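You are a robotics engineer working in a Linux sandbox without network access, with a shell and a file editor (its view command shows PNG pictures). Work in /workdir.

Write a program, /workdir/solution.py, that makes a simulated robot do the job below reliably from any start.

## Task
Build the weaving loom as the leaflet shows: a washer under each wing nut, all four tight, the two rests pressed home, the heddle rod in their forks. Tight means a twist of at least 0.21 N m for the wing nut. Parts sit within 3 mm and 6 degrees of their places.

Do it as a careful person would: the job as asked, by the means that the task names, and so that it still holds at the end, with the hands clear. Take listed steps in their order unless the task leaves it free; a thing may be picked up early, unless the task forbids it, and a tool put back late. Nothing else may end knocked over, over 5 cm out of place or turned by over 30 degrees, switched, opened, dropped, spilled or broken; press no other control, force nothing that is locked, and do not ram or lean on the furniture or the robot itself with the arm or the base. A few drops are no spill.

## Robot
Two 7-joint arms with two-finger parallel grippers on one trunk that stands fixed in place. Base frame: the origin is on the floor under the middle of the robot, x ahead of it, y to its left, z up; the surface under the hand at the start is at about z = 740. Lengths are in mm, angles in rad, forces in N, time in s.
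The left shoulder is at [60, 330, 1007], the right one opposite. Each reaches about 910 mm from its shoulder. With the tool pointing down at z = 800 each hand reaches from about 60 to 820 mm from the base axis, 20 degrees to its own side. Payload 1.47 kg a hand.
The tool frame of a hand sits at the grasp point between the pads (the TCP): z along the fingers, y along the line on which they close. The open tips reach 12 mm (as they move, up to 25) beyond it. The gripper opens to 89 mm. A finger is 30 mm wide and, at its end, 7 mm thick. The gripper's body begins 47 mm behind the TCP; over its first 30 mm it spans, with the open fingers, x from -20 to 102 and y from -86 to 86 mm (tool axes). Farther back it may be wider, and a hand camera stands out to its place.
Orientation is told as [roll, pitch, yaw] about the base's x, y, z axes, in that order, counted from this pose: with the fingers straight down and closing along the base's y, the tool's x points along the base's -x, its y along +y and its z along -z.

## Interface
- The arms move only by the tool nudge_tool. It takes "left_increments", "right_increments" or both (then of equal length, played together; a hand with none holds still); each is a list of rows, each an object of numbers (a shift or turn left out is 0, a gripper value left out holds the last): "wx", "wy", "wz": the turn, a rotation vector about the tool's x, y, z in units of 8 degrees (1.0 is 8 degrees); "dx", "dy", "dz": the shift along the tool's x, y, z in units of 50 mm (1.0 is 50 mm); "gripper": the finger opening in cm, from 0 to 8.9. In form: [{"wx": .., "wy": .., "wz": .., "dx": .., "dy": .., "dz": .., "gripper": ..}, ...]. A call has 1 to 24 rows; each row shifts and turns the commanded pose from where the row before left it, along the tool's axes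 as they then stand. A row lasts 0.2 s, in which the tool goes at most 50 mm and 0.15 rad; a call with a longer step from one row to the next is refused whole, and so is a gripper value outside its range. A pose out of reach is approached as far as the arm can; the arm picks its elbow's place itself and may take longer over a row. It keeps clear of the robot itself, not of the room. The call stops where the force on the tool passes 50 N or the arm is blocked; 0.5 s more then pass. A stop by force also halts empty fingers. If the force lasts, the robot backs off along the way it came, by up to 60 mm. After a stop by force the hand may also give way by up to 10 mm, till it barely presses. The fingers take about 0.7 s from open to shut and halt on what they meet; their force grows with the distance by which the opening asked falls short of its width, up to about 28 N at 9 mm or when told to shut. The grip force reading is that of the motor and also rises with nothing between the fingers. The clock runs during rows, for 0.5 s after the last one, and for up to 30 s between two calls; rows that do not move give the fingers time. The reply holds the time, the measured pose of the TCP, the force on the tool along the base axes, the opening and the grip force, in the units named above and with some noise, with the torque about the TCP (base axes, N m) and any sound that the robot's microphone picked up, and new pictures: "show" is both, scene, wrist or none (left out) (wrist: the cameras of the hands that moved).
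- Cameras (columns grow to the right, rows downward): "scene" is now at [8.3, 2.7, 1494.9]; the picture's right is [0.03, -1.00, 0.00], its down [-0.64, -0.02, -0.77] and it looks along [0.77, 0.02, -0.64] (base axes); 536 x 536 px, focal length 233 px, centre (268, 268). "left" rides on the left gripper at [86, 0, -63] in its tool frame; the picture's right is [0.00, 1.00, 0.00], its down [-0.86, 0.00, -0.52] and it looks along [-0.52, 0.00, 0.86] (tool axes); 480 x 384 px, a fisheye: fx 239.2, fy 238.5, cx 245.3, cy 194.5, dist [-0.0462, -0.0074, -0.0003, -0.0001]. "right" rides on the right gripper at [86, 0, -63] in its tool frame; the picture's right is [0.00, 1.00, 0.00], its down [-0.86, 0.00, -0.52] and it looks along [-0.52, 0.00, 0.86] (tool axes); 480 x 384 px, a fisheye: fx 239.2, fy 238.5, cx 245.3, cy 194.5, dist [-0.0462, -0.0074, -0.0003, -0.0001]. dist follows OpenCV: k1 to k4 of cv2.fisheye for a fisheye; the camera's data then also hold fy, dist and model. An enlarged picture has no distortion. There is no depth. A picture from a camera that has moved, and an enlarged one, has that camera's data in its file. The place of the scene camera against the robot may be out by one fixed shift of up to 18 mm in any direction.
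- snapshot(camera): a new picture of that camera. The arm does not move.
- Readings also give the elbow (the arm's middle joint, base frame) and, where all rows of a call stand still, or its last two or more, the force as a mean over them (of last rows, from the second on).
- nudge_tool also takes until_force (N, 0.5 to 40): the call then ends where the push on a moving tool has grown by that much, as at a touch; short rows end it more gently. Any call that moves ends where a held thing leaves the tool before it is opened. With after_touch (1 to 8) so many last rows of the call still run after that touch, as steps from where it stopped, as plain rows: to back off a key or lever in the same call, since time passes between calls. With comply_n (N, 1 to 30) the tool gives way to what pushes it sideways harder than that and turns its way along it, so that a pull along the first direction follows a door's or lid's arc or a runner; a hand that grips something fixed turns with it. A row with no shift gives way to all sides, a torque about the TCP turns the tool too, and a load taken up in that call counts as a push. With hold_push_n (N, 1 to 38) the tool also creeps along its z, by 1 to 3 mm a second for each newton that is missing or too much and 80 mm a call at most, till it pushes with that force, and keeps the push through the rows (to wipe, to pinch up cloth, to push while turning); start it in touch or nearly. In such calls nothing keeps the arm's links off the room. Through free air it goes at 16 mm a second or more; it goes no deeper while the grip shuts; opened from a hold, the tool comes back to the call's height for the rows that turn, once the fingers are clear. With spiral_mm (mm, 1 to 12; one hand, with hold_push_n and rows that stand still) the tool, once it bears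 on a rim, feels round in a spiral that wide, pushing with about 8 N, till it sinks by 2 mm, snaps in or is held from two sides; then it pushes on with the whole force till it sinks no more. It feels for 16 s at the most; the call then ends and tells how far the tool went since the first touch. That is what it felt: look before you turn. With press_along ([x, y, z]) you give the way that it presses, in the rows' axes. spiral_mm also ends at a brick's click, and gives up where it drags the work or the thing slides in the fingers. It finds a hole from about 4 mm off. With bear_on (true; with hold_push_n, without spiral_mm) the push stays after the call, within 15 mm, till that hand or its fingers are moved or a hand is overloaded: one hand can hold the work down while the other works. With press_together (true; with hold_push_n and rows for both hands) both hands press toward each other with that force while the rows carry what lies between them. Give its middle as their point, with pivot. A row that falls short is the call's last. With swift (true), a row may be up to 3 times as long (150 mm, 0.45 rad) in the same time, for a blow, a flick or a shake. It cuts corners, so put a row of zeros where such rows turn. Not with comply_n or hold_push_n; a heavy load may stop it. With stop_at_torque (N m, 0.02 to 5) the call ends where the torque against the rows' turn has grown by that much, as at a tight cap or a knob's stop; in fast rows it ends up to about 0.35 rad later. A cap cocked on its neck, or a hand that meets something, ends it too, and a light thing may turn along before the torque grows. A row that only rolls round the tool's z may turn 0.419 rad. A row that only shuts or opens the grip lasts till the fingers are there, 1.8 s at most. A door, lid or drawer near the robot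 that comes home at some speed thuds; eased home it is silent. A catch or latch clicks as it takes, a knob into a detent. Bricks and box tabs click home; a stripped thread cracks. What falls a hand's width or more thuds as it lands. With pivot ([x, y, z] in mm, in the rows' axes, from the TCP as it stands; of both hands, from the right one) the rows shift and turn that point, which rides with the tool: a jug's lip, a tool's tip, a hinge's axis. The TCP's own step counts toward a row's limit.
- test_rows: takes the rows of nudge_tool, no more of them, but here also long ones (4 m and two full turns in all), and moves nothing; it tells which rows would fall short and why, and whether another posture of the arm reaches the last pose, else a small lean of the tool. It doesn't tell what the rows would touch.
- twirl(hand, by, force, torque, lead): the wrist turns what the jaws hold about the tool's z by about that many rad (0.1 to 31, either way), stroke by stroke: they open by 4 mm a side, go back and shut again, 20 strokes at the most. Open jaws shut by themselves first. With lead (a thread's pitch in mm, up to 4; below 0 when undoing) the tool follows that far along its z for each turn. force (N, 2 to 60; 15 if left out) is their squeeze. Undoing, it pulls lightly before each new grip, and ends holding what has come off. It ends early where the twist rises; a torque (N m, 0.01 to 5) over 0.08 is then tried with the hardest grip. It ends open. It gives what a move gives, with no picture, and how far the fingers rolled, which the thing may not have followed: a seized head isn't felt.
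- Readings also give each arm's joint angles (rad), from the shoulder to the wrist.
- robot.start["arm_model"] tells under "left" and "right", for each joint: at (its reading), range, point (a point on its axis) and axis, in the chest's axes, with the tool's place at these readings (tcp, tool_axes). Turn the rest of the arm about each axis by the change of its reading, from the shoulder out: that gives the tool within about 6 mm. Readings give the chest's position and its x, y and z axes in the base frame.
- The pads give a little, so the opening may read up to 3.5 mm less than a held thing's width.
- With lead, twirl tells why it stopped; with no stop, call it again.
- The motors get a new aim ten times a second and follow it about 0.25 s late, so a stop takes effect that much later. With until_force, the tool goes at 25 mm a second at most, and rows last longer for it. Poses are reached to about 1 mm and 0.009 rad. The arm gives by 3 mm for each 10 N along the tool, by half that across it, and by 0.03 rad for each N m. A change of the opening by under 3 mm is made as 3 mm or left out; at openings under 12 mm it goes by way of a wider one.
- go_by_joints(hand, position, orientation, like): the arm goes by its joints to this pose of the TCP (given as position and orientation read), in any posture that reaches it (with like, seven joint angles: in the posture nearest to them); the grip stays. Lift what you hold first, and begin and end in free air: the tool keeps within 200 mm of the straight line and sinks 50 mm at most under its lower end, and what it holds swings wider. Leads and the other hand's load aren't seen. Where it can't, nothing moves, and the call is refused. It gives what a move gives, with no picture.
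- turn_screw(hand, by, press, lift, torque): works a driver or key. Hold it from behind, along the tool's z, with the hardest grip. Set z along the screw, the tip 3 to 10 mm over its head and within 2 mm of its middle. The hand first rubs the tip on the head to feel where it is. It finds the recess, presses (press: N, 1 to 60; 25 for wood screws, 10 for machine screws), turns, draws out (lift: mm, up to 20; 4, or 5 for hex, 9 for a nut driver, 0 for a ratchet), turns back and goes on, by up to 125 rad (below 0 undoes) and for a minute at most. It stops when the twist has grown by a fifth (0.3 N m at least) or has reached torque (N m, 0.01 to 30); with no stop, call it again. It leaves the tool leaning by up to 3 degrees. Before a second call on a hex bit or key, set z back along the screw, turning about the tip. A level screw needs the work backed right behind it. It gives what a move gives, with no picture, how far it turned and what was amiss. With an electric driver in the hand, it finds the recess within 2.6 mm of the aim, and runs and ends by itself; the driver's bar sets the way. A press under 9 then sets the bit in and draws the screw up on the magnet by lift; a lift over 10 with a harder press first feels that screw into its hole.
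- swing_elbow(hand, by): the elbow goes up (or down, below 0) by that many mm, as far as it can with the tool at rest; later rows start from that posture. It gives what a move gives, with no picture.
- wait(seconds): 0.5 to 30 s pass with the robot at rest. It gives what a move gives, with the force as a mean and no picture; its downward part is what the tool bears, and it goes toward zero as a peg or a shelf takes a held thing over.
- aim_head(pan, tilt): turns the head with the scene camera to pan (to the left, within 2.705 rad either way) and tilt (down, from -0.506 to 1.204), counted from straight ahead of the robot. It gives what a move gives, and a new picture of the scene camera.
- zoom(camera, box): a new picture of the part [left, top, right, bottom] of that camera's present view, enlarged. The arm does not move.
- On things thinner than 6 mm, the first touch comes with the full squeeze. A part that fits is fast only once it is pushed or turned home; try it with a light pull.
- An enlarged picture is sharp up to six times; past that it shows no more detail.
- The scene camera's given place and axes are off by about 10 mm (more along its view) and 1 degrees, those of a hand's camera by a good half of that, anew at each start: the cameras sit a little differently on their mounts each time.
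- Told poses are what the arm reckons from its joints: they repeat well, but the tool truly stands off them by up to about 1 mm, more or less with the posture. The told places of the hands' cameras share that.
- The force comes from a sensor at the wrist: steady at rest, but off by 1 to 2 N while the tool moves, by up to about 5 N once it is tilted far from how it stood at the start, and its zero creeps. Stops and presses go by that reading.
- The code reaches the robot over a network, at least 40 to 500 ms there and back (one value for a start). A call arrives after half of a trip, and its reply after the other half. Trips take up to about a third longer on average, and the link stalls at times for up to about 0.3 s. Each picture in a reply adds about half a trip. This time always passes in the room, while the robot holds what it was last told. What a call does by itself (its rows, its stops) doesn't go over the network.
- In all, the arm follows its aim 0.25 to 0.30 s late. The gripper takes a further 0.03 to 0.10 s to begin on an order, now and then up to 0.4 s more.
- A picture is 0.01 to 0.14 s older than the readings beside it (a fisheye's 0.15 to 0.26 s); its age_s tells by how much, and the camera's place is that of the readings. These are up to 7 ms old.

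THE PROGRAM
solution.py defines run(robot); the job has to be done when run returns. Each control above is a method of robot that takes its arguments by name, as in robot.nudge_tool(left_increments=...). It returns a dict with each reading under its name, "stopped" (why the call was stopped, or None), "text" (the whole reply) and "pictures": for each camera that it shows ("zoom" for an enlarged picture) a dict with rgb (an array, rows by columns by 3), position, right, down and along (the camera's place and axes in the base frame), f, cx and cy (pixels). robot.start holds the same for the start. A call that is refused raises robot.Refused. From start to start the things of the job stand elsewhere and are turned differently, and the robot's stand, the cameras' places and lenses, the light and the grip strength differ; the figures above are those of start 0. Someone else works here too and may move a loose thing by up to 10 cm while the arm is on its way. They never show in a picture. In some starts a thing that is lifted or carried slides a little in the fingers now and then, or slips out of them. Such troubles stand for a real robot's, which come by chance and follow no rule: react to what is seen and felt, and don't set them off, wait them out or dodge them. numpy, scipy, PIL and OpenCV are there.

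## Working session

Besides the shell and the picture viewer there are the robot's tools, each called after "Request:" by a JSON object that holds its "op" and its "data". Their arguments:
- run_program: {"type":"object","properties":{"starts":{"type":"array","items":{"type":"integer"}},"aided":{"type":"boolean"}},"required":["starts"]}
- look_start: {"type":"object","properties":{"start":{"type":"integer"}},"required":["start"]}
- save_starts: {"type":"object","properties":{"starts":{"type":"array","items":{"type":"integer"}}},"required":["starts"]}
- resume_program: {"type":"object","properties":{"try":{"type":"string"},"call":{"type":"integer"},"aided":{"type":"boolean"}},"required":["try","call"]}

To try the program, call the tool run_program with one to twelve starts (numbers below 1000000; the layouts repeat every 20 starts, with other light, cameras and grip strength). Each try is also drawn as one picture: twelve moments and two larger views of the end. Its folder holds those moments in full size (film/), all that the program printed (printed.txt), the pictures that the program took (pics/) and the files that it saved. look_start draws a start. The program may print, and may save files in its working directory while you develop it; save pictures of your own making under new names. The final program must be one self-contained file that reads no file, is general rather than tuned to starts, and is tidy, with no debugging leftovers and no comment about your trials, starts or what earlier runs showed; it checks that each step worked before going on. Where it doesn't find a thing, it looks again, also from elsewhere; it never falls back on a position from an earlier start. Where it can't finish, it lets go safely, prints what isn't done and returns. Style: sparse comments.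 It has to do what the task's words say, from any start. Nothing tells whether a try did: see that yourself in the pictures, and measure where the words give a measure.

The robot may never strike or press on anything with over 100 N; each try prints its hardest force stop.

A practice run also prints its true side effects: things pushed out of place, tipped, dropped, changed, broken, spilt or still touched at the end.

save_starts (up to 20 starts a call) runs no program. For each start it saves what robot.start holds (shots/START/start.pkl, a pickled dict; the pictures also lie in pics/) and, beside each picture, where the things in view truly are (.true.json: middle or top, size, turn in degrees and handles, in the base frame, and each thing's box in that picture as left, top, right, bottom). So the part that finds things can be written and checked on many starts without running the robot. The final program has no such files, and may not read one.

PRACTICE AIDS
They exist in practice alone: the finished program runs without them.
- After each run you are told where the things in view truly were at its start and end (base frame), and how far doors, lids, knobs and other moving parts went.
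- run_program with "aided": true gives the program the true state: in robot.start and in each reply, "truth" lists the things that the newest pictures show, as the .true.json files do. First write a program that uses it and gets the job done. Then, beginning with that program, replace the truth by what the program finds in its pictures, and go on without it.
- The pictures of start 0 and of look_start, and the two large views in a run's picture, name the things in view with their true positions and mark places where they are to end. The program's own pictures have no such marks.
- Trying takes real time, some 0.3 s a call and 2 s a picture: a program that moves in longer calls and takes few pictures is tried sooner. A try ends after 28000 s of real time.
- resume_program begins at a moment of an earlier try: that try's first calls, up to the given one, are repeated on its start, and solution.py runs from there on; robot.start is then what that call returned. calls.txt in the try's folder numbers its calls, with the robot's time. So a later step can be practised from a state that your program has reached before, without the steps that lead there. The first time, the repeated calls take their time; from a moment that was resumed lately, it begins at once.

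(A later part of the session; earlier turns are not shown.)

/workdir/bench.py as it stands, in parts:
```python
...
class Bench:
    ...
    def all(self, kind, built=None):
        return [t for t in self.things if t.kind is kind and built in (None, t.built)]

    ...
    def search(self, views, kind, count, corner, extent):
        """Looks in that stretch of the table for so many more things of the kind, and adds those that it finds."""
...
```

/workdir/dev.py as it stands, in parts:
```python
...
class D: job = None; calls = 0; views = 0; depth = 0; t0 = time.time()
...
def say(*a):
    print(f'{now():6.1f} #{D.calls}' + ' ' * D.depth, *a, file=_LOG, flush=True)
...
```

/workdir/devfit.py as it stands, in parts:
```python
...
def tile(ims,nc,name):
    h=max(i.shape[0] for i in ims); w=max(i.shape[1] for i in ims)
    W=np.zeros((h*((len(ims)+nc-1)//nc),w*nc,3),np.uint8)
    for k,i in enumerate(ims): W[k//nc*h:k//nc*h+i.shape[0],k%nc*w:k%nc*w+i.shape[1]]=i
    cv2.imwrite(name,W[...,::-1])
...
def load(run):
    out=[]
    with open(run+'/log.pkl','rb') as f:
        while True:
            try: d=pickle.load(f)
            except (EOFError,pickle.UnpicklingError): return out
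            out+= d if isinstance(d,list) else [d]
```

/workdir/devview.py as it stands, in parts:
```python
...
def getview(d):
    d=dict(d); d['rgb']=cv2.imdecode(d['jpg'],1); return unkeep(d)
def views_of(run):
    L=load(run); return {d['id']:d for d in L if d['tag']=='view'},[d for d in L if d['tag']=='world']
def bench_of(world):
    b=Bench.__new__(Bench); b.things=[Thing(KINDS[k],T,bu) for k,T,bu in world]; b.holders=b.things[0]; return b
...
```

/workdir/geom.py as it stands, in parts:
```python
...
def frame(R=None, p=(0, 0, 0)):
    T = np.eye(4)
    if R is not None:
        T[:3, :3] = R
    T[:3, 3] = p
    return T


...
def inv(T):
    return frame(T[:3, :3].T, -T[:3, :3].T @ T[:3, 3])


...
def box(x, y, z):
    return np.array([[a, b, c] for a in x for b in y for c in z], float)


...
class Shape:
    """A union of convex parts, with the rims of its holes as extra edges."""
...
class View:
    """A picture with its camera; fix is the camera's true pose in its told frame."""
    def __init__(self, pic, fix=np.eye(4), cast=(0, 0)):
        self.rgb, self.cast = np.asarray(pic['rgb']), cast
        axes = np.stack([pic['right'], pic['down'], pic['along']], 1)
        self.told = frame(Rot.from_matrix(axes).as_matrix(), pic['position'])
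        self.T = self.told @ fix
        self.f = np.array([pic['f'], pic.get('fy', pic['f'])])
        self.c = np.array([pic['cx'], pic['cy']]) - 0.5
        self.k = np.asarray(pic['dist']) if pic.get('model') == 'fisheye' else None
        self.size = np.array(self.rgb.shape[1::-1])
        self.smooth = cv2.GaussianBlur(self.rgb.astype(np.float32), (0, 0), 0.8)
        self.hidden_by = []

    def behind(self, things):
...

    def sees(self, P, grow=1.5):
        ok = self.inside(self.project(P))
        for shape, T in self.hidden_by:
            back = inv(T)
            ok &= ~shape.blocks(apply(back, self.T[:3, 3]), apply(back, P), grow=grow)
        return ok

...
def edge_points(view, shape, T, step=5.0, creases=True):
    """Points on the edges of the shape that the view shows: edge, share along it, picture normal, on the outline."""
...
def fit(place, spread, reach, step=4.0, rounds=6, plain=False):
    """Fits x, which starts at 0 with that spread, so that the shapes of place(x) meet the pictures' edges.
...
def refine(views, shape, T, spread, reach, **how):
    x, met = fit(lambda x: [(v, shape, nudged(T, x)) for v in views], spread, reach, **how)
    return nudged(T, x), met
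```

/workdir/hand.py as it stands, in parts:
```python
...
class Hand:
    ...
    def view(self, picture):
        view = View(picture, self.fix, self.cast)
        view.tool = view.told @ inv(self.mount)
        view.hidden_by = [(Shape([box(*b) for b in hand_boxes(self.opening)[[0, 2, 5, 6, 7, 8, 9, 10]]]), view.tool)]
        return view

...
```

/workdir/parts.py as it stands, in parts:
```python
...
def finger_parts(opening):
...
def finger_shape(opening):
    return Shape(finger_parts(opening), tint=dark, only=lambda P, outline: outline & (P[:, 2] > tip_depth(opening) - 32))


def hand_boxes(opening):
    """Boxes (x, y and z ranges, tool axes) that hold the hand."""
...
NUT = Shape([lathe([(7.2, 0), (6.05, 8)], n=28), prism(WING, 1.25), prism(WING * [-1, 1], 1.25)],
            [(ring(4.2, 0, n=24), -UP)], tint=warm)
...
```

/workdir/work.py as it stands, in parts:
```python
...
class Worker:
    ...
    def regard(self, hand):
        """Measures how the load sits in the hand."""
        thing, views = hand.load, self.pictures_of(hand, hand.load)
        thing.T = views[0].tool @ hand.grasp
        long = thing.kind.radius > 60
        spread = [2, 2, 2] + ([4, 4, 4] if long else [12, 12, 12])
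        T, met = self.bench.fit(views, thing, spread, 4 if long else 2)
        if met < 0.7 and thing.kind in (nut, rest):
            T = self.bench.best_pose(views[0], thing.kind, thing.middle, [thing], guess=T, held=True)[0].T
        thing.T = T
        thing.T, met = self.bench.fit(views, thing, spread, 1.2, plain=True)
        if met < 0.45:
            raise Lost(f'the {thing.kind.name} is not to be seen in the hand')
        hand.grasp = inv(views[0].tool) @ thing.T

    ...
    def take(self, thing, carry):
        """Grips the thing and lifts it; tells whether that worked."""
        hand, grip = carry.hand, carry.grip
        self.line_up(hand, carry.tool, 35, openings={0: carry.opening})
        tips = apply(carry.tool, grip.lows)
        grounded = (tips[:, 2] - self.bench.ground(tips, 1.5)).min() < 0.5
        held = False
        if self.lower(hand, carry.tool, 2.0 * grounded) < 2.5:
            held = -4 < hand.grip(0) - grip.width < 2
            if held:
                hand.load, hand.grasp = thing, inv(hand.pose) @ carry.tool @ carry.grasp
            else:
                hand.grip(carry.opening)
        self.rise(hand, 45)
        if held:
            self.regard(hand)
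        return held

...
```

```bash
cd /workdir && cat job.py dev.py prog.py mk.sh build.sh lg
```

```text
from work import *

BEAM_TOP = RAIL_H + BEAM_H
CORNERS = np.array([(s * HOLE_X, t * STUD_X, STUD_TOP) for s in (1, -1) for t in (1, -1)])
WRIST = 2.93


def either_way(T):
    return [(0.0, T), (0.0, T @ HALF)]


class Loom(Worker):
    """The site is a frame on the board: the rails lie along its y, at x = +-HOLE_X."""

    def choose_site(self):
        def cost(site):
            tools = frames(pointing(0), apply(site, CORNERS + [0, 0, 35]))
            slack = np.max([hand.arm.slack(tools) for hand in self.hands], 0).min()
            x, y = (site[:3, 3] - self.bench.board[:3, 3])[:2]
            return 0.4 * max(20 - slack, 0) + len(self.in_the_way(site)) + abs(x + 55) / 50 + abs(y - 30) / 200

        self.site = min((self.bench.board @ frame(p=[x, y, 0]) for x in (-68, -62, -55) for y in range(-20, 150, 10)), key=cost)

    def in_the_way(self, site):
        return [t for t in self.bench.things if not t.built and t.kind is not rail
                and (np.abs(apply(inv(site), t.points)[:, :2]) < [HOLE_X + 24, 146]).all(1).any()]

    def put_aside(self, thing):
        self.put(self.fetch(thing, [(0.2 * k, T) for k, T in enumerate(self.planner.resting_poses(thing, 3))]))

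    def rail_place(self, side):
        return self.site @ frame(p=[side * HOLE_X, 0, 0]) @ QUARTER

    def loose(self, kind):
        things = self.bench.all(kind, built=False)
        if not things:
            raise Lost(f'a {kind.name} is missing')
        return things

    def lay_rails(self):
        for thing in self.in_the_way(self.site):
            self.put_aside(thing)
        while len(self.bench.all(rail, built=True)) < 2:
            options = []
            for thing, side in product(self.loose(rail), (1, -1)):
                place = Thing(rail, self.rail_place(side))
                if all(place.gap(t.points).min() > 5 for t in self.bench.all(rail) if t is not thing):
                    carry = self.planner.carries(thing, thing.T, either_way(place.T), GRIPS[rail])
                    options.append((carry.cost if carry else 99, thing, place.T))
            if not options:
                self.put_aside(min(self.loose(rail), key=lambda t: t.middle[0]))
                continue
            _, thing, place = min(options, key=lambda o: o[0])
            self.put(self.fetch(thing, either_way(place)), 0.35)
            thing.built = True

    def rails(self):
        """The far rail and the near one."""
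        return sorted(self.bench.all(rail, built=True), key=lambda t: -t.middle[0])

    def stud_tops(self):
        """In the order of CORNERS."""
        return np.array([top for t in self.rails()
                         for top in sorted(apply(t.T, [(s * STUD_X, 0, STUD_TOP) for s in (1, -1)]), key=lambda p: -p[1])])

    def measure_rails(self):
        """Looks straight down on each stud with one hand; tells how far the near studs are from their places."""
        stands = {hand: [hand.eye_pose(top, 0, 120) for top in self.stud_tops()] for hand in self.hands}
        hand = max(self.hands, key=lambda h: min(h.arm.slack(T) for T in stands[h]))
        views = {}
        for k in (0, 1, 3, 2):
            if views:
                hand.insist(hand.move(hand.above(stands[hand][k], 0), pause=2))
            else:
                self.go(hand, hand.above(stands[hand][k], 0), opening=89)
            views[k] = hand.look(self.stud_tops()[k], 32)
        for thing, ks in zip(self.rails(), ((0, 1), (2, 3))):
            for reach in (4, 1.2):
                thing.T, met = self.bench.fit([views[k] for k in ks], thing, [3, 3, 1, 0.3, 0.3, 2], reach)
            if met < 0.5:
                thing.built = False
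                raise Lost('a rail has been moved')
        tops = self.stud_tops()
        along = unit((tops[0] - tops[1]) * [1, 1, 0])
        self.site = frame(np.stack([np.cross(along, UP), along, UP], 1), np.r_[tops[:2, :2].mean(0), BOARD_Z]) @ frame(p=[-HOLE_X, 0, 0])
        return (apply(inv(self.site), tops) - CORNERS)[2:, :2]

    def true_rails(self):
        for _ in range(4):
            off = self.measure_rails()
            if np.abs(off[:, 0]).max() < 0.9 and np.abs(off[:, 1]).max() < 1.2:
                return
            self.put(self.fetch(self.rails()[1], either_way(self.rail_place(-1))), 0.3)
        raise Trouble('the rails do not lie true')

    def lay_beam(self, end):
        """Puts a beam over the studs at that end: 0 is the left one."""
        def place():
            a, b = self.stud_tops()[[end, end + 2]]
            along = unit((a - b) * [1, 1, 0])
            return frame(np.stack([along, np.cross(UP, along), UP], 1), (a + b) / 2 - (STUD_TOP - RAIL_H) * UP)

        thing = min(self.loose(beam), key=lambda t: t.middle[1])
        carry = self.fetch(thing, either_way(place()))
        hand, flip = carry.hand, inv(place()) @ carry.goal
        entry = STUD_TOP - RAIL_H
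        for attempt in range(4):
            aside = [0, 45 * (1 if end else -1), 0]
            self.go(hand, hand.above(shifted(place() @ flip @ inv(hand.grasp), aside), entry + 22))
            self.regard(hand)
            views = [hand.look(top, 30) for top in self.stud_tops()[[end, end + 2]]]
            for t, top, view in zip(self.rails(), self.stud_tops()[[end, end + 2]], views):
                self.refit_rail(t, top, view)
            tool = place() @ flip @ inv(hand.grasp)
            self.line_up(hand, tool, entry + 22, 5)
            self.line_up(hand, tool, entry + 3, 0.3, step=10)
            if self.lower(hand, lifted(tool, entry - 5), force=3) < 1.5 and self.lower(hand, tool, 1.5, force=6) < 2:
                self.let_go(hand, carry.release)
                thing.T, thing.built = place() @ flip, True
                return
            self.rise(hand, entry + 20)
        raise Trouble('a beam does not go onto its studs')

    def refit_rail(self, thing, top, view):
        T, met = self.bench.fit([view], thing, [1, 1, 0.3, 0.1, 0.1, 0.5], 2.5)
        self.last = (apply(T @ inv(thing.T), top) - top, met)

    def move_loom(self, by):
        for t in self.bench.things[1:]:
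            t.T = by @ t.T if t.built else t.T
        self.site = by @ self.site

    def refit(self, views, point, reach=4.0):
        """Moves the loom's parts to suit these views of what lies around the point on a rail."""
        centre = frame(p=point)
        near = self.bench.near(point, 90)
        parts = [t for t in near if t.built and t.kind in (rail, beam, washer, rest) and t.gap(point)[0] < 45]
        sights = [[v.behind([t for t in near if t is not own]) for v in views] for own in parts]

        def moved(x):
            return nudged(centre, np.r_[x[:3], 0, 0, x[3]]) @ inv(centre)

        def place(x):
            play = {beam: moved(np.r_[x[4:6], 0, x[6]]), washer: moved(np.r_[x[7:9], 0, 0])}
            return [(v, t.kind.shape, moved(x) @ play.get(t.kind, np.eye(4)) @ t.T) for t, sight in zip(parts, sights) for v in sight]

        x, met = fit(place, [reach, reach, 1.2, 0.4 * reach, 0.6, 0.6, 1, 0.3, 0.3], reach, rounds=8, plain=True)
        if met < 0.45:
            raise Lost('the frame is not where it was')
        self.move_loom(moved(x))

    def sight_stud(self, hand, corner, last=None):
        """Measures a stud from two sides, turning the wrist in between and at last to that angle."""
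        top, last = self.stud_tops()[corner], hand.joints[6] if last is None else last
        views = []
        for angle in (last - 1.4 * np.sign(last), last):
            hand.insist(hand.follow(hand.rolled(angle - hand.joints[6]), pause=2))
            views.append(hand.look(top - 10 * UP, 24))
        self.refit(views, top)
        return self.stud_tops()[corner]

    def put_washer(self, corner):
        def goals(top):
            return [(0.0, frame(rz(a), top + (BEAM_TOP + 6 - STUD_TOP) * UP)) for a in np.arange(12) * np.pi / 6]

        top = self.stud_tops()[corner]
        ways = [(self.planner.carries(t, t.T, goals(top), GRIPS[washer]), t) for t in self.loose(washer)]
        thing = min(ways, key=lambda w: w[0].cost if w[0] else 50 + w[1].middle[0] / 1000)[1]
        carry = self.fetch(thing, goals(top))
        hand = carry.hand
        for attempt in range(4):
            self.go(hand, hand.above(carry.goal @ inv(hand.grasp), 35))
            top = self.sight_stud(hand, corner)
            self.regard(hand)
            tool = frame(carry.goal[:3, :3], top) @ inv(hand.grasp)
            self.line_up(hand, tool, 3, 0.3, step=10)
            if self.lower(hand, lifted(tool, -6), force=2.5) < 2:
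                self.let_go(hand, carry.release, 30)
                thing.T = frame(p=top + (BEAM_TOP - STUD_TOP) * UP)
                thing.built = True
                return
            self.rise(hand, 25)
        raise Trouble('a washer does not go onto its stud')

    def stand_up(self, thing):
        for _ in range(4):
            if not thing.studied:
                self.study(thing)
            if thing.T[2, 2] > 0.98 and self.planner.carries(thing, thing.T, [(0, thing.T)], [NUT_WINGS]):
                return
            self.put(self.fetch(thing, self.planner.upright_goals(thing)))
        raise Trouble('a wing nut does not stand up')

    def on_stud(self, kind, corner):
        top = self.stud_tops()[corner]
        return next((t for t in self.bench.all(kind, built=True) if np.linalg.norm((t.middle - top)[:2]) < 20), None)

    def start_nut(self, thing, corner):
        top = self.stud_tops()[corner]
        carry = self.fetch(thing, [(0.0, frame(rz(a), top)) for a in np.arange(12) * np.pi / 6], [NUT_WINGS])
        hand = carry.hand
        self.go(hand, hand.above(carry.goal @ inv(hand.grasp), 30))
        top = self.sight_stud(hand, corner, -WRIST)
        self.regard(hand)
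        tool = shifted(hand.aim, top - apply(hand.aim, hand.grasp[:3, 3]))
        self.line_up(hand, tool, 2.5, 0.3, step=10)
        self.lower(hand, tool, 4, force=3)
        return hand

    def gauge_nut(self, hand, corner):
        """Measures a nut on its stud; tells how high it stands over the washer."""
        thing, under = self.on_stud(nut, corner), self.on_stud(washer, corner)
        view = hand.look(thing.points, 10)
        across = min(self.bench.all(beam), key=lambda t: t.gap(thing.middle)[0])
        sights = view, view.behind([thing]), view.behind([thing, under])

        def place(x):
            common = frame(p=x[:3])
            return [(sights[0], NUT, common @ nudged(thing.T, np.r_[0, 0, x[3:7]])), (sights[1], WASHER, common @ nudged(under.T, np.r_[x[7:9], 0, 0, 0, 0])),
                    (sights[2], BEAM, common @ nudged(across.T, np.r_[x[9:11], 0, 0, 0, x[11]]))]

        x, met = fit(place, [2, 2, 0.5, 2, 2, 2, 20, 0.25, 0.25, 0.4, 0.4, 1.5], 3, rounds=8, plain=True)
        thing.T = nudged(thing.T, np.r_[0, 0, x[3:7]])
        self.move_loom(frame(p=x[:3]))
        return thing.T[2, 3] - under.T[2, 3] - WASHER_H

    def seat(self, under):
        return under.T @ frame(p=[0, 0, RAIL_H])

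    def put_rest(self, side):
        under = self.rails()[side]
        thing = min(self.loose(rest), key=lambda t: t.middle[0])
        carry = self.fetch(thing, either_way(lifted(self.seat(under), 3)), GRIPS[rest][:2])
        hand, flip = carry.hand, inv(lifted(self.seat(under), 3)) @ carry.goal
        self.go(hand, hand.above(self.seat(under) @ flip @ inv(hand.grasp), 45))
        self.refit([hand.look(self.seat(under)[:3, 3], 35)], self.seat(under)[:3, 3], 3)
        self.regard(hand)
        tool = self.seat(under) @ flip @ inv(hand.grasp)
        self.line_up(hand, tool, 14.5, 0.35, step=10)
        return hand, tool, carry, flip

    def put_rod(self):
        def place():
            a, b = (apply(t.T, [0, 0, 28]) for t in sorted(self.bench.all(rest), key=lambda t: -t.middle[0]))
            along = unit((a - b) * [1, 1, 0])
            return frame(np.stack([along, np.cross(UP, along), UP], 1), (a + b) / 2)

        thing = self.loose(rod)[0]
        carry = self.fetch(thing, either_way(place()))
        hand, flip = carry.hand, inv(place()) @ carry.goal
        self.go(hand, hand.above(place() @ flip @ inv(hand.grasp), 40))
        self.regard(hand)
        tool = place() @ flip @ inv(hand.grasp)
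        self.line_up(hand, tool, 18, 0.4, step=10)
        if self.lower(hand, tool, 2, force=5) > 2.5:
            raise Trouble('the rod does not go into the forks')
        self.let_go(hand, carry.release)
        thing.T, thing.built = place() @ flip, True
import pickle, os, time, traceback, functools, sys, io
np.set_printoptions(precision=2, suppress=True, linewidth=200)
_LOG = open('dev.log', 'w')
_PKL = open('log.pkl', 'wb')
class D: job = None; calls = 0; views = 0; depth = 0; t0 = time.time()
def now(): return D.job.state['time_s'] if D.job else 0
def say(*a):
    print(f'{now():6.1f} #{D.calls}' + ' ' * D.depth, *a, file=_LOG, flush=True)
import re as _re
START = int(_re.search(r'start(\d+)', os.getcwd()).group(1)) if _re.search(r'start(\d+)', os.getcwd()) else -1
def six(T):
    return np.r_[T[:3,3], Rot.from_matrix(T[:3,:3]).as_rotvec()*100]
def pose_text(T):
    return f'{T[:3,3].round(1)} yaw {np.degrees(np.arctan2(T[1,0],T[0,0])):.1f} tilt {np.degrees(np.arccos(np.clip(T[2,2],-1,1))):.1f}'
def brief(a):
    if isinstance(a, Thing): return f'<{a.kind.name} {pose_text(a.T)}>'
    if isinstance(a, Hand): return a.name
    if isinstance(a, Carry):
        e = a.goal @ inv(a.grasp); lean = lambda T: np.degrees(np.arcsin(T[2,0])).round()
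        return f'<{a.hand.name} c{a.cost:.1f} w{a.grip.width:.0f}+{a.opening-a.grip.width:.0f} p{lean(a.tool):.0f}/r{np.degrees(np.arcsin(a.tool[2,1])):.0f}->p{lean(e):.0f} {a.goal[:3,3].round()}>'
    if isinstance(a, np.ndarray): return str(a[:3,3].round(1)) if a.shape == (4,4) else str(a.round(2).tolist()) if a.size < 10 else '..'
    if isinstance(a, tuple): return '(' + ' '.join(map(brief, a)) + ')'
    if isinstance(a, (list, View, dict)): return '..'
    if isinstance(a, float): return f'{a:.2f}'
    return str(a) if not hasattr(a, '__dict__') else ''
def rep(h, tag=''):
    say(tag, 'pos', h.pose[:3,3], 'aim', h.aim[:3,3], 'w', h.opening, 'F', h.reading('wrist_force'), 'M', h.reading('ft_torque').round(3).tolist(), 'J7', h.joints[6])
def trace(cls, name, after=None, quiet=False):
    f = getattr(cls, name)
    @functools.wraps(f)
    def g(self, *a, **k):
        if not quiet: say(name, *map(brief, a)); D.depth += 1
        t = time.process_time()
        try: r = f(self, *a, **k)
        finally: D.depth -= not quiet
        if after: after(self, r, *a, **k)
        elif quiet: say(name, *map(brief, a), '->', brief(r), f'{time.process_time()-t:.1f}s')
        return r
    setattr(cls, name, g)
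def world():
    return [(t.kind.name, t.T.copy(), t.built) for t in D.job.bench.things] if D.job and D.job.bench else []
def _zoomed(h, v, *a):
    v.id = D.views; D.views += 1
    pickle.dump(dict(tag='view', id=v.id, hand=h.name, jpg=cv2.imencode('.png', v.rgb)[1], T=v.T, told=v.told, f=v.f, c=v.c, k=v.k, cast=v.cast, tool=v.tool, opening=h.opening, time=now(), world=world()), _PKL); _PKL.flush()
def keep_world(tag):
    pickle.dump(dict(tag='world', why=tag, id=D.views, world=world(), fix={h.name:(h.fix,h.cast,h.mount) for h in D.job.hands}), _PKL); _PKL.flush()
trace(Hand, 'zoom', _zoomed, True)
def _called(h, r, control, **k):
    extra = [l for l in r['text'].split('\n') if not _re.match(r'(time_s|left_|right_|chest|head pan|\w+ joints allow)', l) and l.strip()]
    if r['stopped'] or extra: say('  !', control, r['stopped'], '|', ' '.join(extra)[:260])
trace(Hand, 'call', _called, True)
for n in ('prepare','survey','study','fetch','take','put','choose_site','put_aside','lay_rails','true_rails','lay_beam','put_washer','start_nut','put_nut','stand_up','put_rest','put_rod','recover','free_up'):
    if hasattr(Loom, n): trace(Loom, n)
trace(Planner, 'first_carry', None, True)
trace(Loom, 'measure_rails', None, True)
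trace(Loom, 'lower', lambda s, r, h, g, *a, **k: say('lower', f'{r:.2f}', 'miss', (h.pose-g)[:2,3], 'F', h.reading('wrist_force'), 'w', h.opening), True)
trace(Hand, 'grip', lambda h, r, o: say('grip', round(o,1), r) if o == 0 else None, True)
def _fit(b, r, views, thing, *a, **k): D.met = r[1]
trace(Bench, 'fit', _fit, True)
def _best(b, r, *a, **k): D.met = r[1]
trace(Bench, 'best_pose', _best, True)
def wrap_measure(name):
    f = getattr(Loom, name)
    def g(self, hand, *a):
        thing = a[0] if a else hand.load
        before = thing.T.copy() if a else hand.grasp.copy(); v = D.views
        try: return f(self, hand, *a)
        finally:
            new = thing.T if a else hand.grasp
            say(name, f'v{v}', hand.name[0], brief(thing) if a else f'w {hand.opening} ' + pose_text(new), 'd', six(inv(before) @ new).round(1), f'met {D.met:.2f}'); keep_world(name)
    setattr(Loom, name, g)
wrap_measure('inspect'); wrap_measure('regard')
def _stock(s, r, views):
    keep_world('stock'); say('stock', 'board', six(s.bench.board), *[six(h.fix) for h in s.hands])
    for t in s.bench.things[1:]:
        if t.kind is not washer or len(s.bench.all(washer)) < 4: say('   ', brief(t), t.built)
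trace(Loom, 'take_stock', _stock, True)
_sight = Loom.sight_stud
def sight(self, hand, corner, *a):
    top = self.stud_tops()[corner]; v = D.views
    r = _sight(self, hand, corner, *a); say('sight', f'v{v}', corner, hand.name, r, 'd', r - top, f'met {D.fitmet:.2f}'); keep_world('sight'); return r
Loom.sight_stud = sight
_fitf = fit
def fit(*a, **k):
    r = _fitf(*a, **k); D.fitmet = r[1]; return r
class Counting:
    def __init__(self, robot): self.__dict__['robot'] = robot
    def __getattr__(self, n):
        a = getattr(self.robot, n)
        if n in ('start', 'Refused'): return a
        def g(**k):
            D.calls += 1
            return a(**k)
        return g
def save(tag):
    j = D.job; path = os.path.abspath(f'state_{tag}.pkl')
    pickle.dump(dict(calls=D.calls, things=[(t.kind.name, t.T, t.built, t.studied) for t in j.bench.things],
        hands=[dict(mount=h.mount, fix=h.fix, cast=h.cast, aim=h.aim, grasp=h.grasp, load=j.bench.things.index(h.load) if h.load else None, lens=h.lens.__dict__) for h in j.hands],
        busy=[h.name for h in j.busy], state={k: v for k, v in j.state.items() if k != 'pictures'}, extra={k: v for k, v in j.__dict__.items() if k not in ('robot','state','hands','busy','bench','planner')}), open(path, 'wb'))
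    say('SAVED', tag)
def restore(robot, path):
    d = pickle.load(open(path, 'rb')); j = Loom.__new__(Loom); j.__dict__.update(d['extra']); j.robot = robot
    j.state = d['state']; j.state.update({k: v for k, v in robot.start.items() if k != 'pictures'})
    kinds = {k.name: k for k in (rail, beam, rod, washer, nut, rest, holders)}
    j.bench = Bench.__new__(Bench); j.bench.things = []
    for k, T, b, s in d['things']:
        t = Thing(kinds[k], T, b); t.studied = s; j.bench.things.append(t)
    j.bench.holders = j.bench.things[0]; j.hands = []
    for name, hd in zip(('left', 'right'), d['hands']):
        h = Hand.__new__(Hand); h.robot, h.state, h.name, h.side = robot, j.state, name, 1 if name == 'left' else -1
        h.arm = Arm(j.state['arm_model'][name], j.state['chest position']); h.__dict__.update(hd); h.rested = False; h.lens = View.__new__(View); h.lens.__dict__.update(hd['lens'])
        h.load = None if hd['load'] is None else j.bench.things[hd['load']]; j.hands.append(h)
    j.busy = [h for h in j.hands if h.name in d['busy']]; j.planner = Planner(j.bench, j.hands); D.calls = d['calls']; D.job = j
    return j
def run(robot):
    try: main(Counting(robot))
    except Exception: say(traceback.format_exc()); print(traceback.format_exc()[-300:])
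    say('END real', round(time.time() - D.t0), 'cpu', round(time.process_time()))
def thread_test(j, corner):
    th = min(j.loose(nut), key=lambda t: t.middle[0] - 1000 * (t.T[2, 2] > 0.98))
    j.stand_up(th); save(f'stood{corner}')
    h = j.start_nut(th, corner); rep(h, 'touch'); say('nut base over top', th.T[2, 3] - j.stud_tops()[corner][2]); save(f'touch{corner}')
    say(h.state['text'][-600:].replace('\n', ' | '))
    h.look(th.points, 14); truth(h, 'nut')
    for part in range(2):
        h.follow(h.rolled(WRIST, 0.3), hold_push_n=4, stop_at_torque=0.1); h.aim = h.pose; rep(h, 'turned')
        say('nut base over top', th.T[2, 3] - j.stud_tops()[corner][2])
    say(h.state['text'][-600:].replace('\n', ' | '))
    h.look(th.points, 14)
    h.grip(42); h.load = None; th.built = True
    th.T[:2, 3] = j.stud_tops()[corner][:2]
    gap = j.gauge_nut(h, corner); truth(h, 'nut')
    for n in range(13):
        back = h.rolled(-WRIST - h.joints[6]); R = back[-1][:3, :3]
        goal = frame(R, th.T[:3, 3] + (10.5 + tip_depth(7)) * UP)
        drop = shifted(back[-1], goal[:3, 3] - h.pose[:3, 3])
        h.follow([h.aim] + back + [drop], openings={0: 42}, pause=1); rep(h, 'back')
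        gap = j.gauge_nut(h, corner)
        if n < 2: truth(h, 'nut')
        slow = gap < 1.6
        if slow: save(f'near{corner}_{n}')
        h.grip(7); rep(h, 'fork')
        stopped = h.follow(h.rolled(WRIST - h.joints[6], 0.1 if slow else 0.41), stop_at_torque=0.05); rep(h, 'fwd')
        th.T = frame(turn(np.array([0, 0, 0.15])) @ h.pose[:3, :3] @ DOWN, th.T[:3, 3] - (0.5 if stopped else 1) * UP)
        if stopped or n > 2 and gap > 9: break
    h.grip(42); j.gauge_nut(h, corner); truth(h, 'nut'); save(f'down{corner}')
    return h, th

def tighten_test(j, h, th, corner, upto):
    h.follow(h.rolled(-np.pi if h.joints[6] > 0.3 else 1e-3), pause=1); j.gauge_nut(h, corner)
    R = min((th.T[:3, :3] @ DOWN, th.T[:3, :3] @ rz(np.pi) @ DOWN), key=lambda R: angle_of(R.T @ h.aim[:3, :3]))
    yaw = np.arctan2(R[1, 0], R[0, 0]); R = pointing(yaw)
    goal = frame(R, th.T[:3, 3] + (10.5 + tip_depth(2.5)) * UP)
    h.move(goal, pause=1); h.settle(goal); rep(h, 'free')
    h.grip(0); rep(h, 'pinched')
    h.shift(-6 * UP, step=2, pause=2); rep(h, 'pressed'); m0 = h.reading('ft_torque')[2]; y0 = h.pose
    for k in range(30):
        h.follow(h.rolled(0.06), pause=2); m = h.reading('ft_torque')[2] - m0
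        say(f'angle {angle_of(y0[:3,:3].T @ h.pose[:3,:3]):.3f} M {m:.3f} F', h.reading('wrist_force'), 'w', h.opening, 'z', h.pose[2, 3].round(1))
        if abs(m) > upto: break
    h.move(h.pose, pause=1); rep(h, 'eased'); h.grip(42); j.gauge_nut(h, corner); truth(h, 'nut'); j.rise(h, 40); save(f'tight{corner}')

def stand_test(robot):
    j = D.job = Loom(robot)
    j.prepare(); j.choose_site()
    for th in j.bench.all(nut) + j.bench.all(rest):
        try:
            if not th.studied: j.study(th)
        except Trouble as e: say('TROUBLE', e)
    keep_world('studied'); save('studied')
    for th in sorted(j.bench.all(nut), key=lambda t: t.middle[0]):
        try: j.stand_up(th); say('STOOD', brief(th))
        except Trouble as e:
            say('TROUBLE', e)
            for h in j.busy:
                if h.load: j.let_go(h, 50)
        if now() > 480: break
    keep_world('end')

def main(robot):
    if START != 110: return stand_test(robot)
    j = restore(robot, '/workdir/runs/014_start110/state_washers.pkl')
    h, th = thread_test(j, 0)
    tighten_test(j, h, th, 0, 0.3)
#!/bin/bash
./build.sh geom.py parts.py see.py bench.py hand.py plan.py work.py job.py dev.py ${1:-prog.py} && python3 -m py_compile solution.py && (python3 -m pyflakes solution.py 2>/dev/null | grep -v 'redefinition\|imported but' | head)
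#!/bin/bash
# usage: build.sh files...  -> solution.py
cat "$@" | grep -v '^from \(geom\|work\|bench\|parts\|hand\|see\|job\|plan\) import' > solution.py
#!/bin/bash
# usage: lg run [from-time] [width]
grep -v '^ *\(File\|~\|try\|\^\|return\|raise\|[a-z_]*\.[a-z_]*(\|if \|for \|self\.\|[a-z_, ]* = \)' runs/$1/dev.log | grep -v '^$' | awk -v t=${2:-0} '($1+0>=t || $1+0==0) {print}' | grep -v "None | \(hardest\|stops so far\)" | sed 's/; the commanded pose.*//; s/stopped in row/row/; s/the force on the tool changed by as much as was asked/touch/; s/ \.\.//g; s/  */ /g' | cut -c1-${3:-170}
```

```bash
cd /workdir && python3 - <<'E'
s=open('dev.py').read()
s=s.replace("""and l.strip()]""","""and l.strip() and not _re.search(r'stops so far|^hardest', l)]""")
open('dev.py','w').write(s)
E
grep -n "def truth" *.py | head; ./mk.sh; tail -20 runs/014_start110/dev.log | cut -c1-200; ls runs | tail -12
```

```text
t_mos.py:4:def truths(n):
t_mos.py:11:def truthB(n):
 449.4 #378  sight v115 2 left [542.05 357.19 796.21] d [0.07 0.27 0.2 ] met 0.74
 449.4 #379  regard v117 l w 17.9 [-11.5  -0.1  21.9] yaw -1.4 tilt 166.0 d [-0.1 -0.  -0.2  0.2  0.3  1.6] met 0.92
 456.9 #385    ! nudge_tool stopped in row 3 (left hand): the force on the tool changed by as much as was asked; the commanded pose now lies on the row's line, as far along as the tool got | stopped i
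 456.9 #385  lower 5.70 miss [-0.27 -0.75] F [-1.3  0.5  1.4] w 17.9
 463.5 #391  sight v118 2 left [541.91 357.11 796.96] d [-0.14 -0.08  0.75] met 0.75
 463.5 #392  regard v120 l w 17.9 [-11.5  -0.1  21.8] yaw -2.3 tilt 167.4 d [ 0.  -0.   0.  -0.1 -2.4  1.4] met 0.95
 468.7 #395  lower 0.33 miss [ 0.32 -0.37] F [-0.9  0.6  1.3] w 17.9
 471.5 #397 put_washer 3
 471.5 #397  fetch <washer [750.4 -74.6 756. ] yaw 0.0 tilt 0.0> ..
 471.5 #397   first_carry <washer [750.4 -74.6 756. ] yaw 0.0 tilt 0.0> .. .. -> (<right c2.4 w18+14 p14/r-0->p14 [544. 121. 791.]> True) 1.3s
 484.2 #403   inspect v121 r <washer [748.7 -74.3 756.2] yaw 0.0 tilt 0.0> d [-1.7  0.3  0.2  0.  -0.  -0. ] met 0.69
 484.2 #403   take <washer [748.7 -74.3 756.2] yaw 0.0 tilt 0.0> <right c1.9 w18+14 p14/r-0->p14 [544. 121. 791.]>
 492.4 #409    lower -0.93 miss [ 0.24 -0.29] F [-0.5 -0.1  0.2] w 32.0
 493.8 #410    grip 0 17.9
 495.7 #412    regard v122 r w 17.9 [-10.7   0.   19.9] yaw 0.1 tilt 165.6 d [ 1.4 -0.2  2.1 -0.  -0.2 -0. ] met 0.85
 505.4 #419  sight v123 3 right [545.81 120.63 798.27] d [ 1.44 -0.49  1.16] met 0.80
 505.4 #420  regard v125 r w 17.9 [-10.6   0.   19.8] yaw -0.8 tilt 165.8 d [ 0.1 -0.   0.2 -0.1 -0.3  1.6] met 0.91
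 513.5 #426  lower 0.32 miss [ 0.16 -0.71] F [-0.7  0.2  0.1] w 17.9
 516.3 #428 SAVED washers
 516.3 #428 END real 1724 cpu 48
014_start110
014_start111
014_start112
015_start110
016_start120
016_start121
016_start122
016_start123
016_start125
016_start127
016_start128
016_start129
```

```bash
cd /workdir && python3 - <<'E'
s=open('dev.py').read()
s=s.replace("""            D.calls += 1
            return a(**k)""","""            D.calls += 1
            r = a(**k)
            if r.get('truth'): D.truth = r['truth']
            return r""")
s=s.replace("class D: job = None;","class D: truth = []; job = None;")
s=s.replace("def save(tag):","""def truth(h, word):
    for t in D.truth if isinstance(D.truth, list) else D.truth.get('things', []):
        if word in str(t.get('name', t)): say('   TRUTH', {k: v for k, v in t.items() if 'box' not in k and k not in ('size', 'size_mm', 'handles')})
def save(tag):""")
open('dev.py','w').write(s)
E
./mk.sh; ls shots/0/pics; python3 -c "
import json;d=json.load(open('shots/0/pics/000_left.true.json'));print(type(d), str(d)[:700])"
```

```text
000_left.json
000_left.png
000_left.true.json
000_right.json
000_right.png
000_right.true.json
000_scene.json
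000_scene.png
000_scene.true.json
<class 'dict'> {'time_s': 0.0, 'things': [{'name': 'loom rail', 'centre': [660.0, 229.0, 773.0], 'size': [280.0, 32.0, 48.0], 'yaw': 11.0, 'tilt': 0, 'foot_top_z': [749.0, 797.0], 'box': [268, 166, 300, 282]}, {'name': 'warp beam', 'centre': [659.0, 385.0, 761.0], 'size': [220.0, 30.0, 24.0], 'yaw': 0.0, 'tilt': 0, 'foot_top_z': [749.0, 773.0], 'box': [336, 181, 377, 265]}, {'name': 'warp beam', 'centre': [706.0, 442.0, 761.0], 'size': [220.0, 30.0, 24.0], 'yaw': -179.0, 'tilt': 0, 'foot_top_z': [749.0, 773.0], 'box': [358, 202, 391, 269]}, {'name': 'steel washer', 'centre': [569.0, -125.0, 758.0], 'size': [18.0, 18.0, 2.0], 'yaw': -90.0, 'tilt': 0, 'foot_top_z': [757.0, 759.0], 'box': [107, 190, 115, 197]
```

Request:
{"op": "resume_program", "data": {"try": "014_start110", "call": 428, "aided": true}}

```text
start 110: the program ran to its end; ended at 599 s after 54 calls; force stops 0; side effects: loom nut1 is still touched; picture: runs/017_start110/film.png
truly, at the start (base frame, mm): loom rail middle [719.0, 199.0, 773.0], turned -115.0 degrees; warp beam middle [635.0, 471.0, 761.0], turned 177.0 degrees; warp beam middle [637.0, 589.0, 761.0], turned 152.0 degrees; steel washer middle [569.0, -75.0, 758.0], turned -90.0 degrees; steel washer middle [629.0, -75.0, 758.0], turned -90.0 degrees; steel washer middle [689.0, -75.0, 758.0], turned -90.0 degrees; heddle rod middle [679.0, -17.0, 760.0], turned -90.0 degrees; heddle rest middle [686.0, -263.0, 757.0], turned -48.0 degrees; heddle rest middle [585.0, -252.0, 757.0], turned 90.0 degrees; wing nut middle [756.0, -252.0, 754.0], turned -149.0 degrees; wing nut middle [606.0, -162.0, 754.0], turned 179.0 degrees; wing nut middle [607.0, -125.0, 754.0], turned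 65.0 degrees; wing nut middle [653.0, -210.0, 754.0], turned 112.0 degrees; loom rail middle [538.0, 267.0, 773.0], turned -87.0 degrees; pompom kit box middle [344.0, -609.0, 758.0], turned 3.0 degrees; yarn skein middle [349.0, -699.0, 759.0], turned 4.0 degrees
truly, at the end (base frame, mm): warp beam middle [635.0, 356.0, 781.0], turned -179.0 degrees; warp beam middle [639.0, 120.0, 781.0], turned -179.0 degrees; steel washer middle [542.0, 354.0, 786.0], turned -91.0 degrees; heddle rest middle [686.0, -263.0, 757.0], turned -48.0 degrees; heddle rest middle [585.0, -252.0, 757.0], turned 90.0 degrees; wing nut middle [460.0, 15.0, 794.0], turned -125.0 degrees; wing nut middle [607.0, -125.0, 754.0], turned 65.0 degrees; wing nut middle [653.0, -210.0, 754.0], turned 112.0 degrees; loom rail middle [544.0, 237.0, 773.0], turned -89.0 degrees; pompom kit box middle [344.0, -609.0, 758.0], turned 3.0 degrees; work board middle [689.0, 170.0, 751.0], turned -90.0 degrees; yarn skein middle [349.0, -699.0, 759.0], turned 4.0 degrees; label feeder middle [585.0, -664.0, 777.0], turned -90.0 degrees; yarn skein middle [349.0, -784.0, 759.0], turned 1.0 degrees; pin tin middle [479.0, -789.0, 757.0], turned -90.0 degrees
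  ~~~~~~~~~~~^^^^^^
  File "solution.py", line 1681, in g
    try: return f(self, hand, *a)
                ~^^^^^^^^^^^^^^^^
  File "solution.py", line 1287, in regard
    raise Lost(f'the {thing.kind.name} is not to be seen in the hand')
<run_path>.Lost: the wing nut is not to be seen in the hand
```

```bash
cd /workdir; ./lg 017_start110 0 200 | tail -30; cat devview.py
```

```text
 548.3 #449 inspect v4 l <wing nut [ 606.8 -167.5 758.2] yaw -2.2 tilt 116.5> d [-0.3 -0.1 0. 0.2 0.3 4. ] met 0.68
 548.3 #449 take <wing nut [ 606.8 -167.5 758.2] yaw -2.2 tilt 116.5> <left c3.4 w32+14 p67/r-2->p-25 [417. 17. 743.]>
 554.3 #452 ! nudge_tool None | the left forearm leant on something, up to 37 N
 554.3 #452 lower 11.18 miss [ 2.45 -1.59] F [-0.9 0.3 1.1] w 46.1
 556.1 #453 ! nudge_tool None | the left forearm leant on something, up to 40 N
 556.1 #453 first_carry <wing nut [ 606.8 -167.5 758.2] yaw -2.2 tilt 116.5> -> (<left c2.7 w32+14 p57/r1->p-27 [459. 18. 744.]> True) 0.6s
 558.2 #455 inspect v5 l <wing nut [ 607. -168. 758.] yaw -1.5 tilt 116.5> d [ 0.2 0.4 -0.3 0.1 -0.3 -1.9] met 0.68
 558.2 #455 take <wing nut [ 607. -168. 758.] yaw -1.5 tilt 116.5> <left c1.9 w32+14 p63/r0->p-21 [459. 18. 744.]>
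 567.4 #461 ! nudge_tool row 10 (left hand): touch
 567.4 #461 lower -0.03 miss [-0.34 -0.62] F [-0.6 0.1 2.4] w 46.1
 569.0 #462 ! nudge_tool None | the left forearm leant on something, up to 5 N
 569.0 #462 grip 0 32.0
 570.8 #463 ! nudge_tool None | the left forearm leant on something, up to 6 N
 570.8 #464 regard v6 l w 32.0 [-2.3 0. 30. ] yaw -89.3 tilt 127.0 d [-0.3 0.7 -1.8 1. 1.5 -0.9] met 0.90
 570.8 #464 put <left c1.9 w32+14 p63/r0->p-21 [459. 18. 744.]>
 578.3 #468 regard v7 l w 32.0 [-2.9 -0. 30.6] yaw -91.4 tilt 126.7 d [ 0.1 0.8 0.1 -0.6 0.1 6.4] met 0.94
 582.5 #470 lower -1.01 miss [-0.04 -0.08] F [-1.9 1. 3.7] w 32.0
 585.5 #473 inspect v8 l <wing nut [461.6 16.6 740.1] yaw 54.9 tilt 0.5> d [ 0.5 -1.3 -2.9 56.1 2.3 -8.5] met 0.67
 585.5 #473 SAVED stood0
 585.5 #473 start_nut <wing nut [461.6 16.6 740.1] yaw 54.9 tilt 0.5> 0
 585.5 #473 fetch <wing nut [461.6 16.6 740.1] yaw 54.9 tilt 0.5>
 585.5 #473 first_carry <wing nut [461.6 16.6 740.1] yaw 54.9 tilt 0.5> -> (<left c0.5 w2+14 p0/r-0->p0 [727. 358. 798.]> True) 0.2s
 591.7 #477 inspect v9 l <wing nut [460.2 16.2 740.2] yaw 54.7 tilt 1.5> d [-1.2 0.9 0.1 1.4 2.5 -0.4] met 0.60
 591.7 #477 take <wing nut [460.2 16.2 740.2] yaw 54.7 tilt 1.5> <left c0.1 w2+14 p0/r0->p-1 [727. 358. 798.]>
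 596.1 #479 lower -0.44 miss [ 0.17 -0.33] F [-1.4 0.5 1.4] w 16.3
 597.4 #480 grip 0 2.9
 599.1 #482 regard v10 l w 2.9 [ 0.2 0.5 34.3] yaw -180.0 tilt 178.6 d [ 0. 0. 0. -0. 0. 0.] met 0.00
 599.1 #482 Traceback (most recent call last):
<run_path>.Lost: the wing nut is not to be seen in the hand
 599.1 #482 END real 280 cpu 9
from devfit import *
from plan import *
import sys
KINDS={k.name:k for k in (rail,beam,rod,washer,nut,rest,holders)}
def getview(d):
    d=dict(d); d['rgb']=cv2.imdecode(d['jpg'],1); return unkeep(d)
def views_of(run):
    L=load(run); return {d['id']:d for d in L if d['tag']=='view'},[d for d in L if d['tag']=='world']
def bench_of(world):
    b=Bench.__new__(Bench); b.things=[Thing(KINDS[k],T,bu) for k,T,bu in world]; b.holders=b.things[0]; return b
def show(run,ids,name='tmp/v.png',nc=3,size=420,overlay=True):
    V,W=views_of(run); ims=[]
    for i in ids:
        v=getview(V[i]); after=[w for w in W if w['id']>i]; world=after[0]['world'] if after else V[i]['world']
        b=bench_of(world)
        im=v.rgb.copy()
        if overlay:
            for t in b.things:
                if v.inside(v.project(t.points)).any() and apply(inv(v.T),t.points)[:,2].min()>5:
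                    for q,o in zip(*edge_points(v.behind([u for u in b.things if u is not t and u.gap(t.middle)[0]<200]),t.kind.shape,t.T,7)[3:6:2]):
                        cv2.circle(im,tuple(int(a) for a in q.round()),1,(255,0,0) if o else (0,255,0),-1)
        im=cv2.resize(im,(size,size*im.shape[0]//im.shape[1]),interpolation=cv2.INTER_AREA); cv2.putText(im,str(i),(4,18),0,0.6,(255,255,0),2); ims.append(im)
    tile(ims,nc,name)
if __name__=='__main__':
    show('runs/'+sys.argv[1],eval(sys.argv[2]),nc=int(sys.argv[3]) if len(sys.argv)>3 else 3,size=int(sys.argv[4]) if len(sys.argv)>4 else 420,overlay=len(sys.argv)<6)
```

```bash
cd /workdir && python3 devview.py 017_start110 "[6,7,8,9,10]" 3 400 x
```

```text
(no output)
```

View /workdir/tmp/v.png

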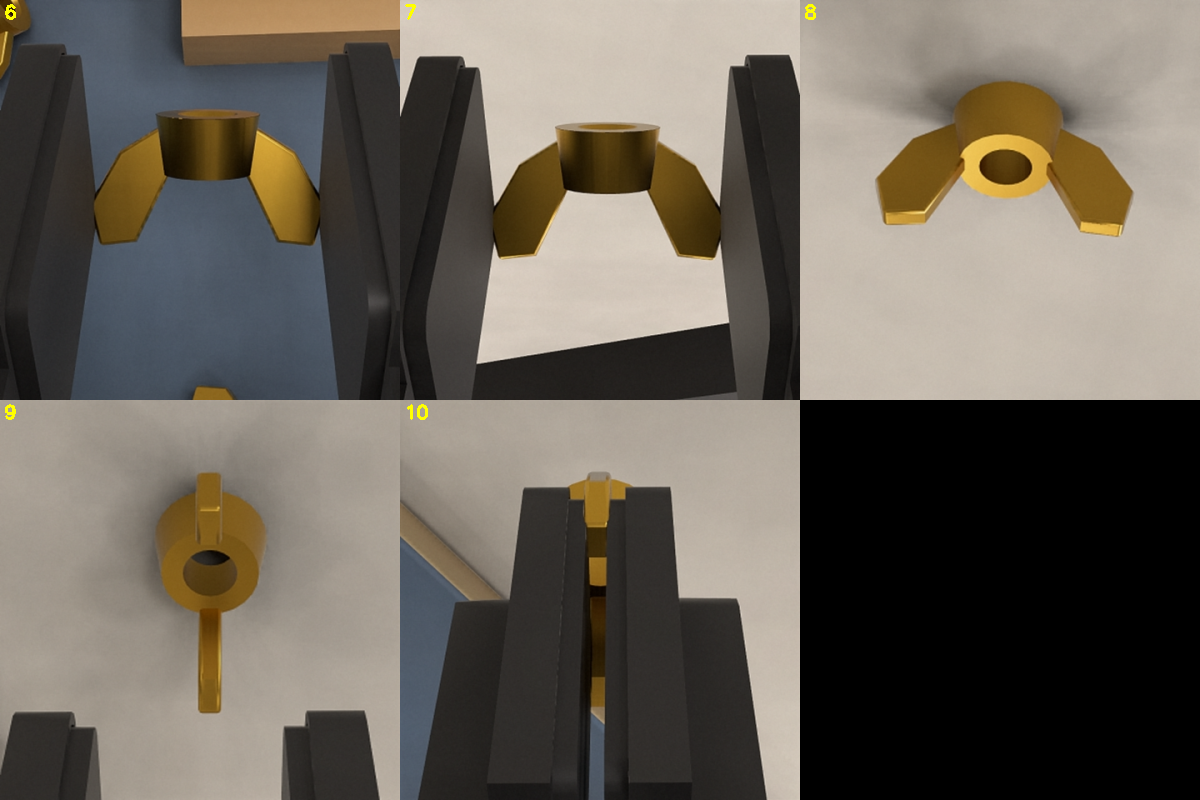

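```bash
cd /workdir && cat > t_pin.py <<'E'
from devview import *
import geom
V,W=views_of('runs/017_start110'); d=V[10]; v=getview(d)
b=bench_of(d['world']); th=[t for t in b.all(nut) if t.T[2,3]>770][0]
print(d['opening'], (inv(d['tool'])@th.T).round(2))
v.hidden_by=[(Shape(finger_parts(d['opening'])),d['tool'])]
for grow in (0.2,0.4):
  View.sees.__defaults__=(grow,)
  for off in ([0,0,0],[1,0,0],[-1,0,0],[0,0,1.5],[0,0,-1.5],[2,0,0]):
    T=frame(p=d['tool'][:3,:3]@np.array(off,float))@th.T
    T2,met=refine([v],NUT,T,[1,1,1,2,2,2],2,step=2,plain=True)
    print(grow,off,(inv(d['tool'])@T2)[:3,3].round(2),round(met,2),len(edge_points(v,NUT,T2,2)[0]))
im=v.rgb.copy()
for q in edge_points(v,NUT,th.T,3)[3]: cv2.circle(im,tuple(int(a) for a in q.round()),1,(255,0,0),-1)
v.hidden_by=[]
for q in edge_points(v,finger_shape(d['opening']),d['tool'],4)[3]: cv2.circle(im,tuple(int(a) for a in q.round()),1,(0,255,0),-1)
print(im.shape); tile([im],1,'tmp/v.png')
E
python3 t_pin.py
```

```text
2.9 [[-1.   -0.   -0.02  0.72]
 [-0.    1.   -0.    0.9 ]
 [ 0.02 -0.   -1.   34.52]
 [ 0.    0.    0.    1.  ]]
0.2 [0, 0, 0] [ 0.1   0.02 35.31] 0.69 188
0.2 [1, 0, 0] [ 0.13  0.02 35.29] 0.69 192
0.2 [-1, 0, 0] [ 0.06  0.01 35.36] 0.69 187
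0.2 [0, 0, 1.5] [ 0.02  0.01 35.41] 0.7 184
0.2 [0, 0, -1.5] [ 1.84  0.08 32.98] 0.66 214
0.2 [2, 0, 0] [ 1.82  0.08 33.02] 0.66 216
0.4 [0, 0, 0] [ 0.12  0.   35.29] 0.68 105
0.4 [1, 0, 0] [ 0.17  0.01 35.25] 0.73 109
0.4 [-1, 0, 0] [ 0.07 -0.01 35.34] 0.72 104
0.4 [0, 0, 1.5] [ 0.02 -0.01 35.4 ] 0.73 104
0.4 [0, 0, -1.5] [ 1.65  0.05 33.24] 0.68 125
0.4 [2, 0, 0] [ 1.66  0.06 33.24] 0.68 125
(480, 480, 3)
```

View /workdir/tmp/v.png

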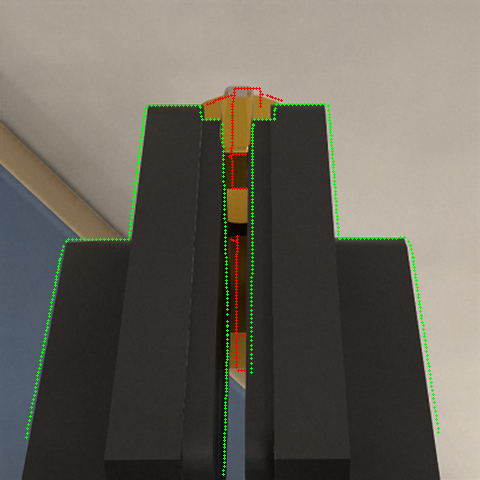

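```bash
cd /workdir && python3 - <<'E'
def sub(f,a,b):
    s=open(f).read(); assert s.count(a)==1,(f,a,s.count(a)); open(f,'w').write(s.replace(a,b))
sub('geom.py',"        self.hidden_by = []\n","        self.hidden_by, self.margin = [], 1.5\n")
sub('geom.py',"def sees(self, P, grow=1.5):","def sees(self, P):")
sub('geom.py',"grow=grow)\n        return ok","grow=self.margin)\n        return ok")
sub('hand.py',"""        view.hidden_by = [(Shape([box(*b) for b in hand_boxes(self.opening)[[0, 2, 5, 6, 7, 8, 9, 10]]]), view.tool)]
""","""        body = [box(*b) for b in hand_boxes(self.opening)[[0, 2, 7, 10]]]
        view.hidden_by = [(Shape(finger_parts(self.opening) + body), view.tool)]
        view.margin = 0.3 if self.opening < 5 else 1.5
""")
sub('work.py',"""        T, met = self.bench.fit(views, thing, spread, 4 if long else 2)
        if met < 0.7 and thing.kind in (nut, rest):""","""        pinched = hand.opening < 5
        spread = [0.7, 0.7, 0.5, 1, 1, 1] if pinched else spread
        T, met = self.bench.fit(views, thing, spread, 4 if long else 2, step=2 if pinched else 4, plain=pinched)
        if met < 0.7 and thing.kind in (nut, rest) and not pinched:""")
sub('work.py',"""                hand.load, hand.grasp = thing, inv(hand.pose) @ carry.tool @ carry.grasp
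""","""                hand.load, hand.grasp = thing, inv(hand.pose) @ carry.tool @ carry.grasp
                hand.grasp[1, 3] = carry.grasp[1, 3]
""")
E
grep -n "hidden_by" devfit.py; sed -i 's/v.hidden_by *= *\[\]/v.hidden_by=[]; v.margin=1.5/' devfit.py; ./mk.sh
```

```text
58:    v.size=np.array(v.rgb.shape[1::-1]); v.smooth=cv2.GaussianBlur(v.rgb.astype(np.float32),(0,0),0.8); v.hidden_by=[]
61:        v.hidden_by=[(Shape([box(*b) for b in hand_boxes(d['opening'])[[0,2,5,6,7,8,9,10]]]),v.tool)]
```

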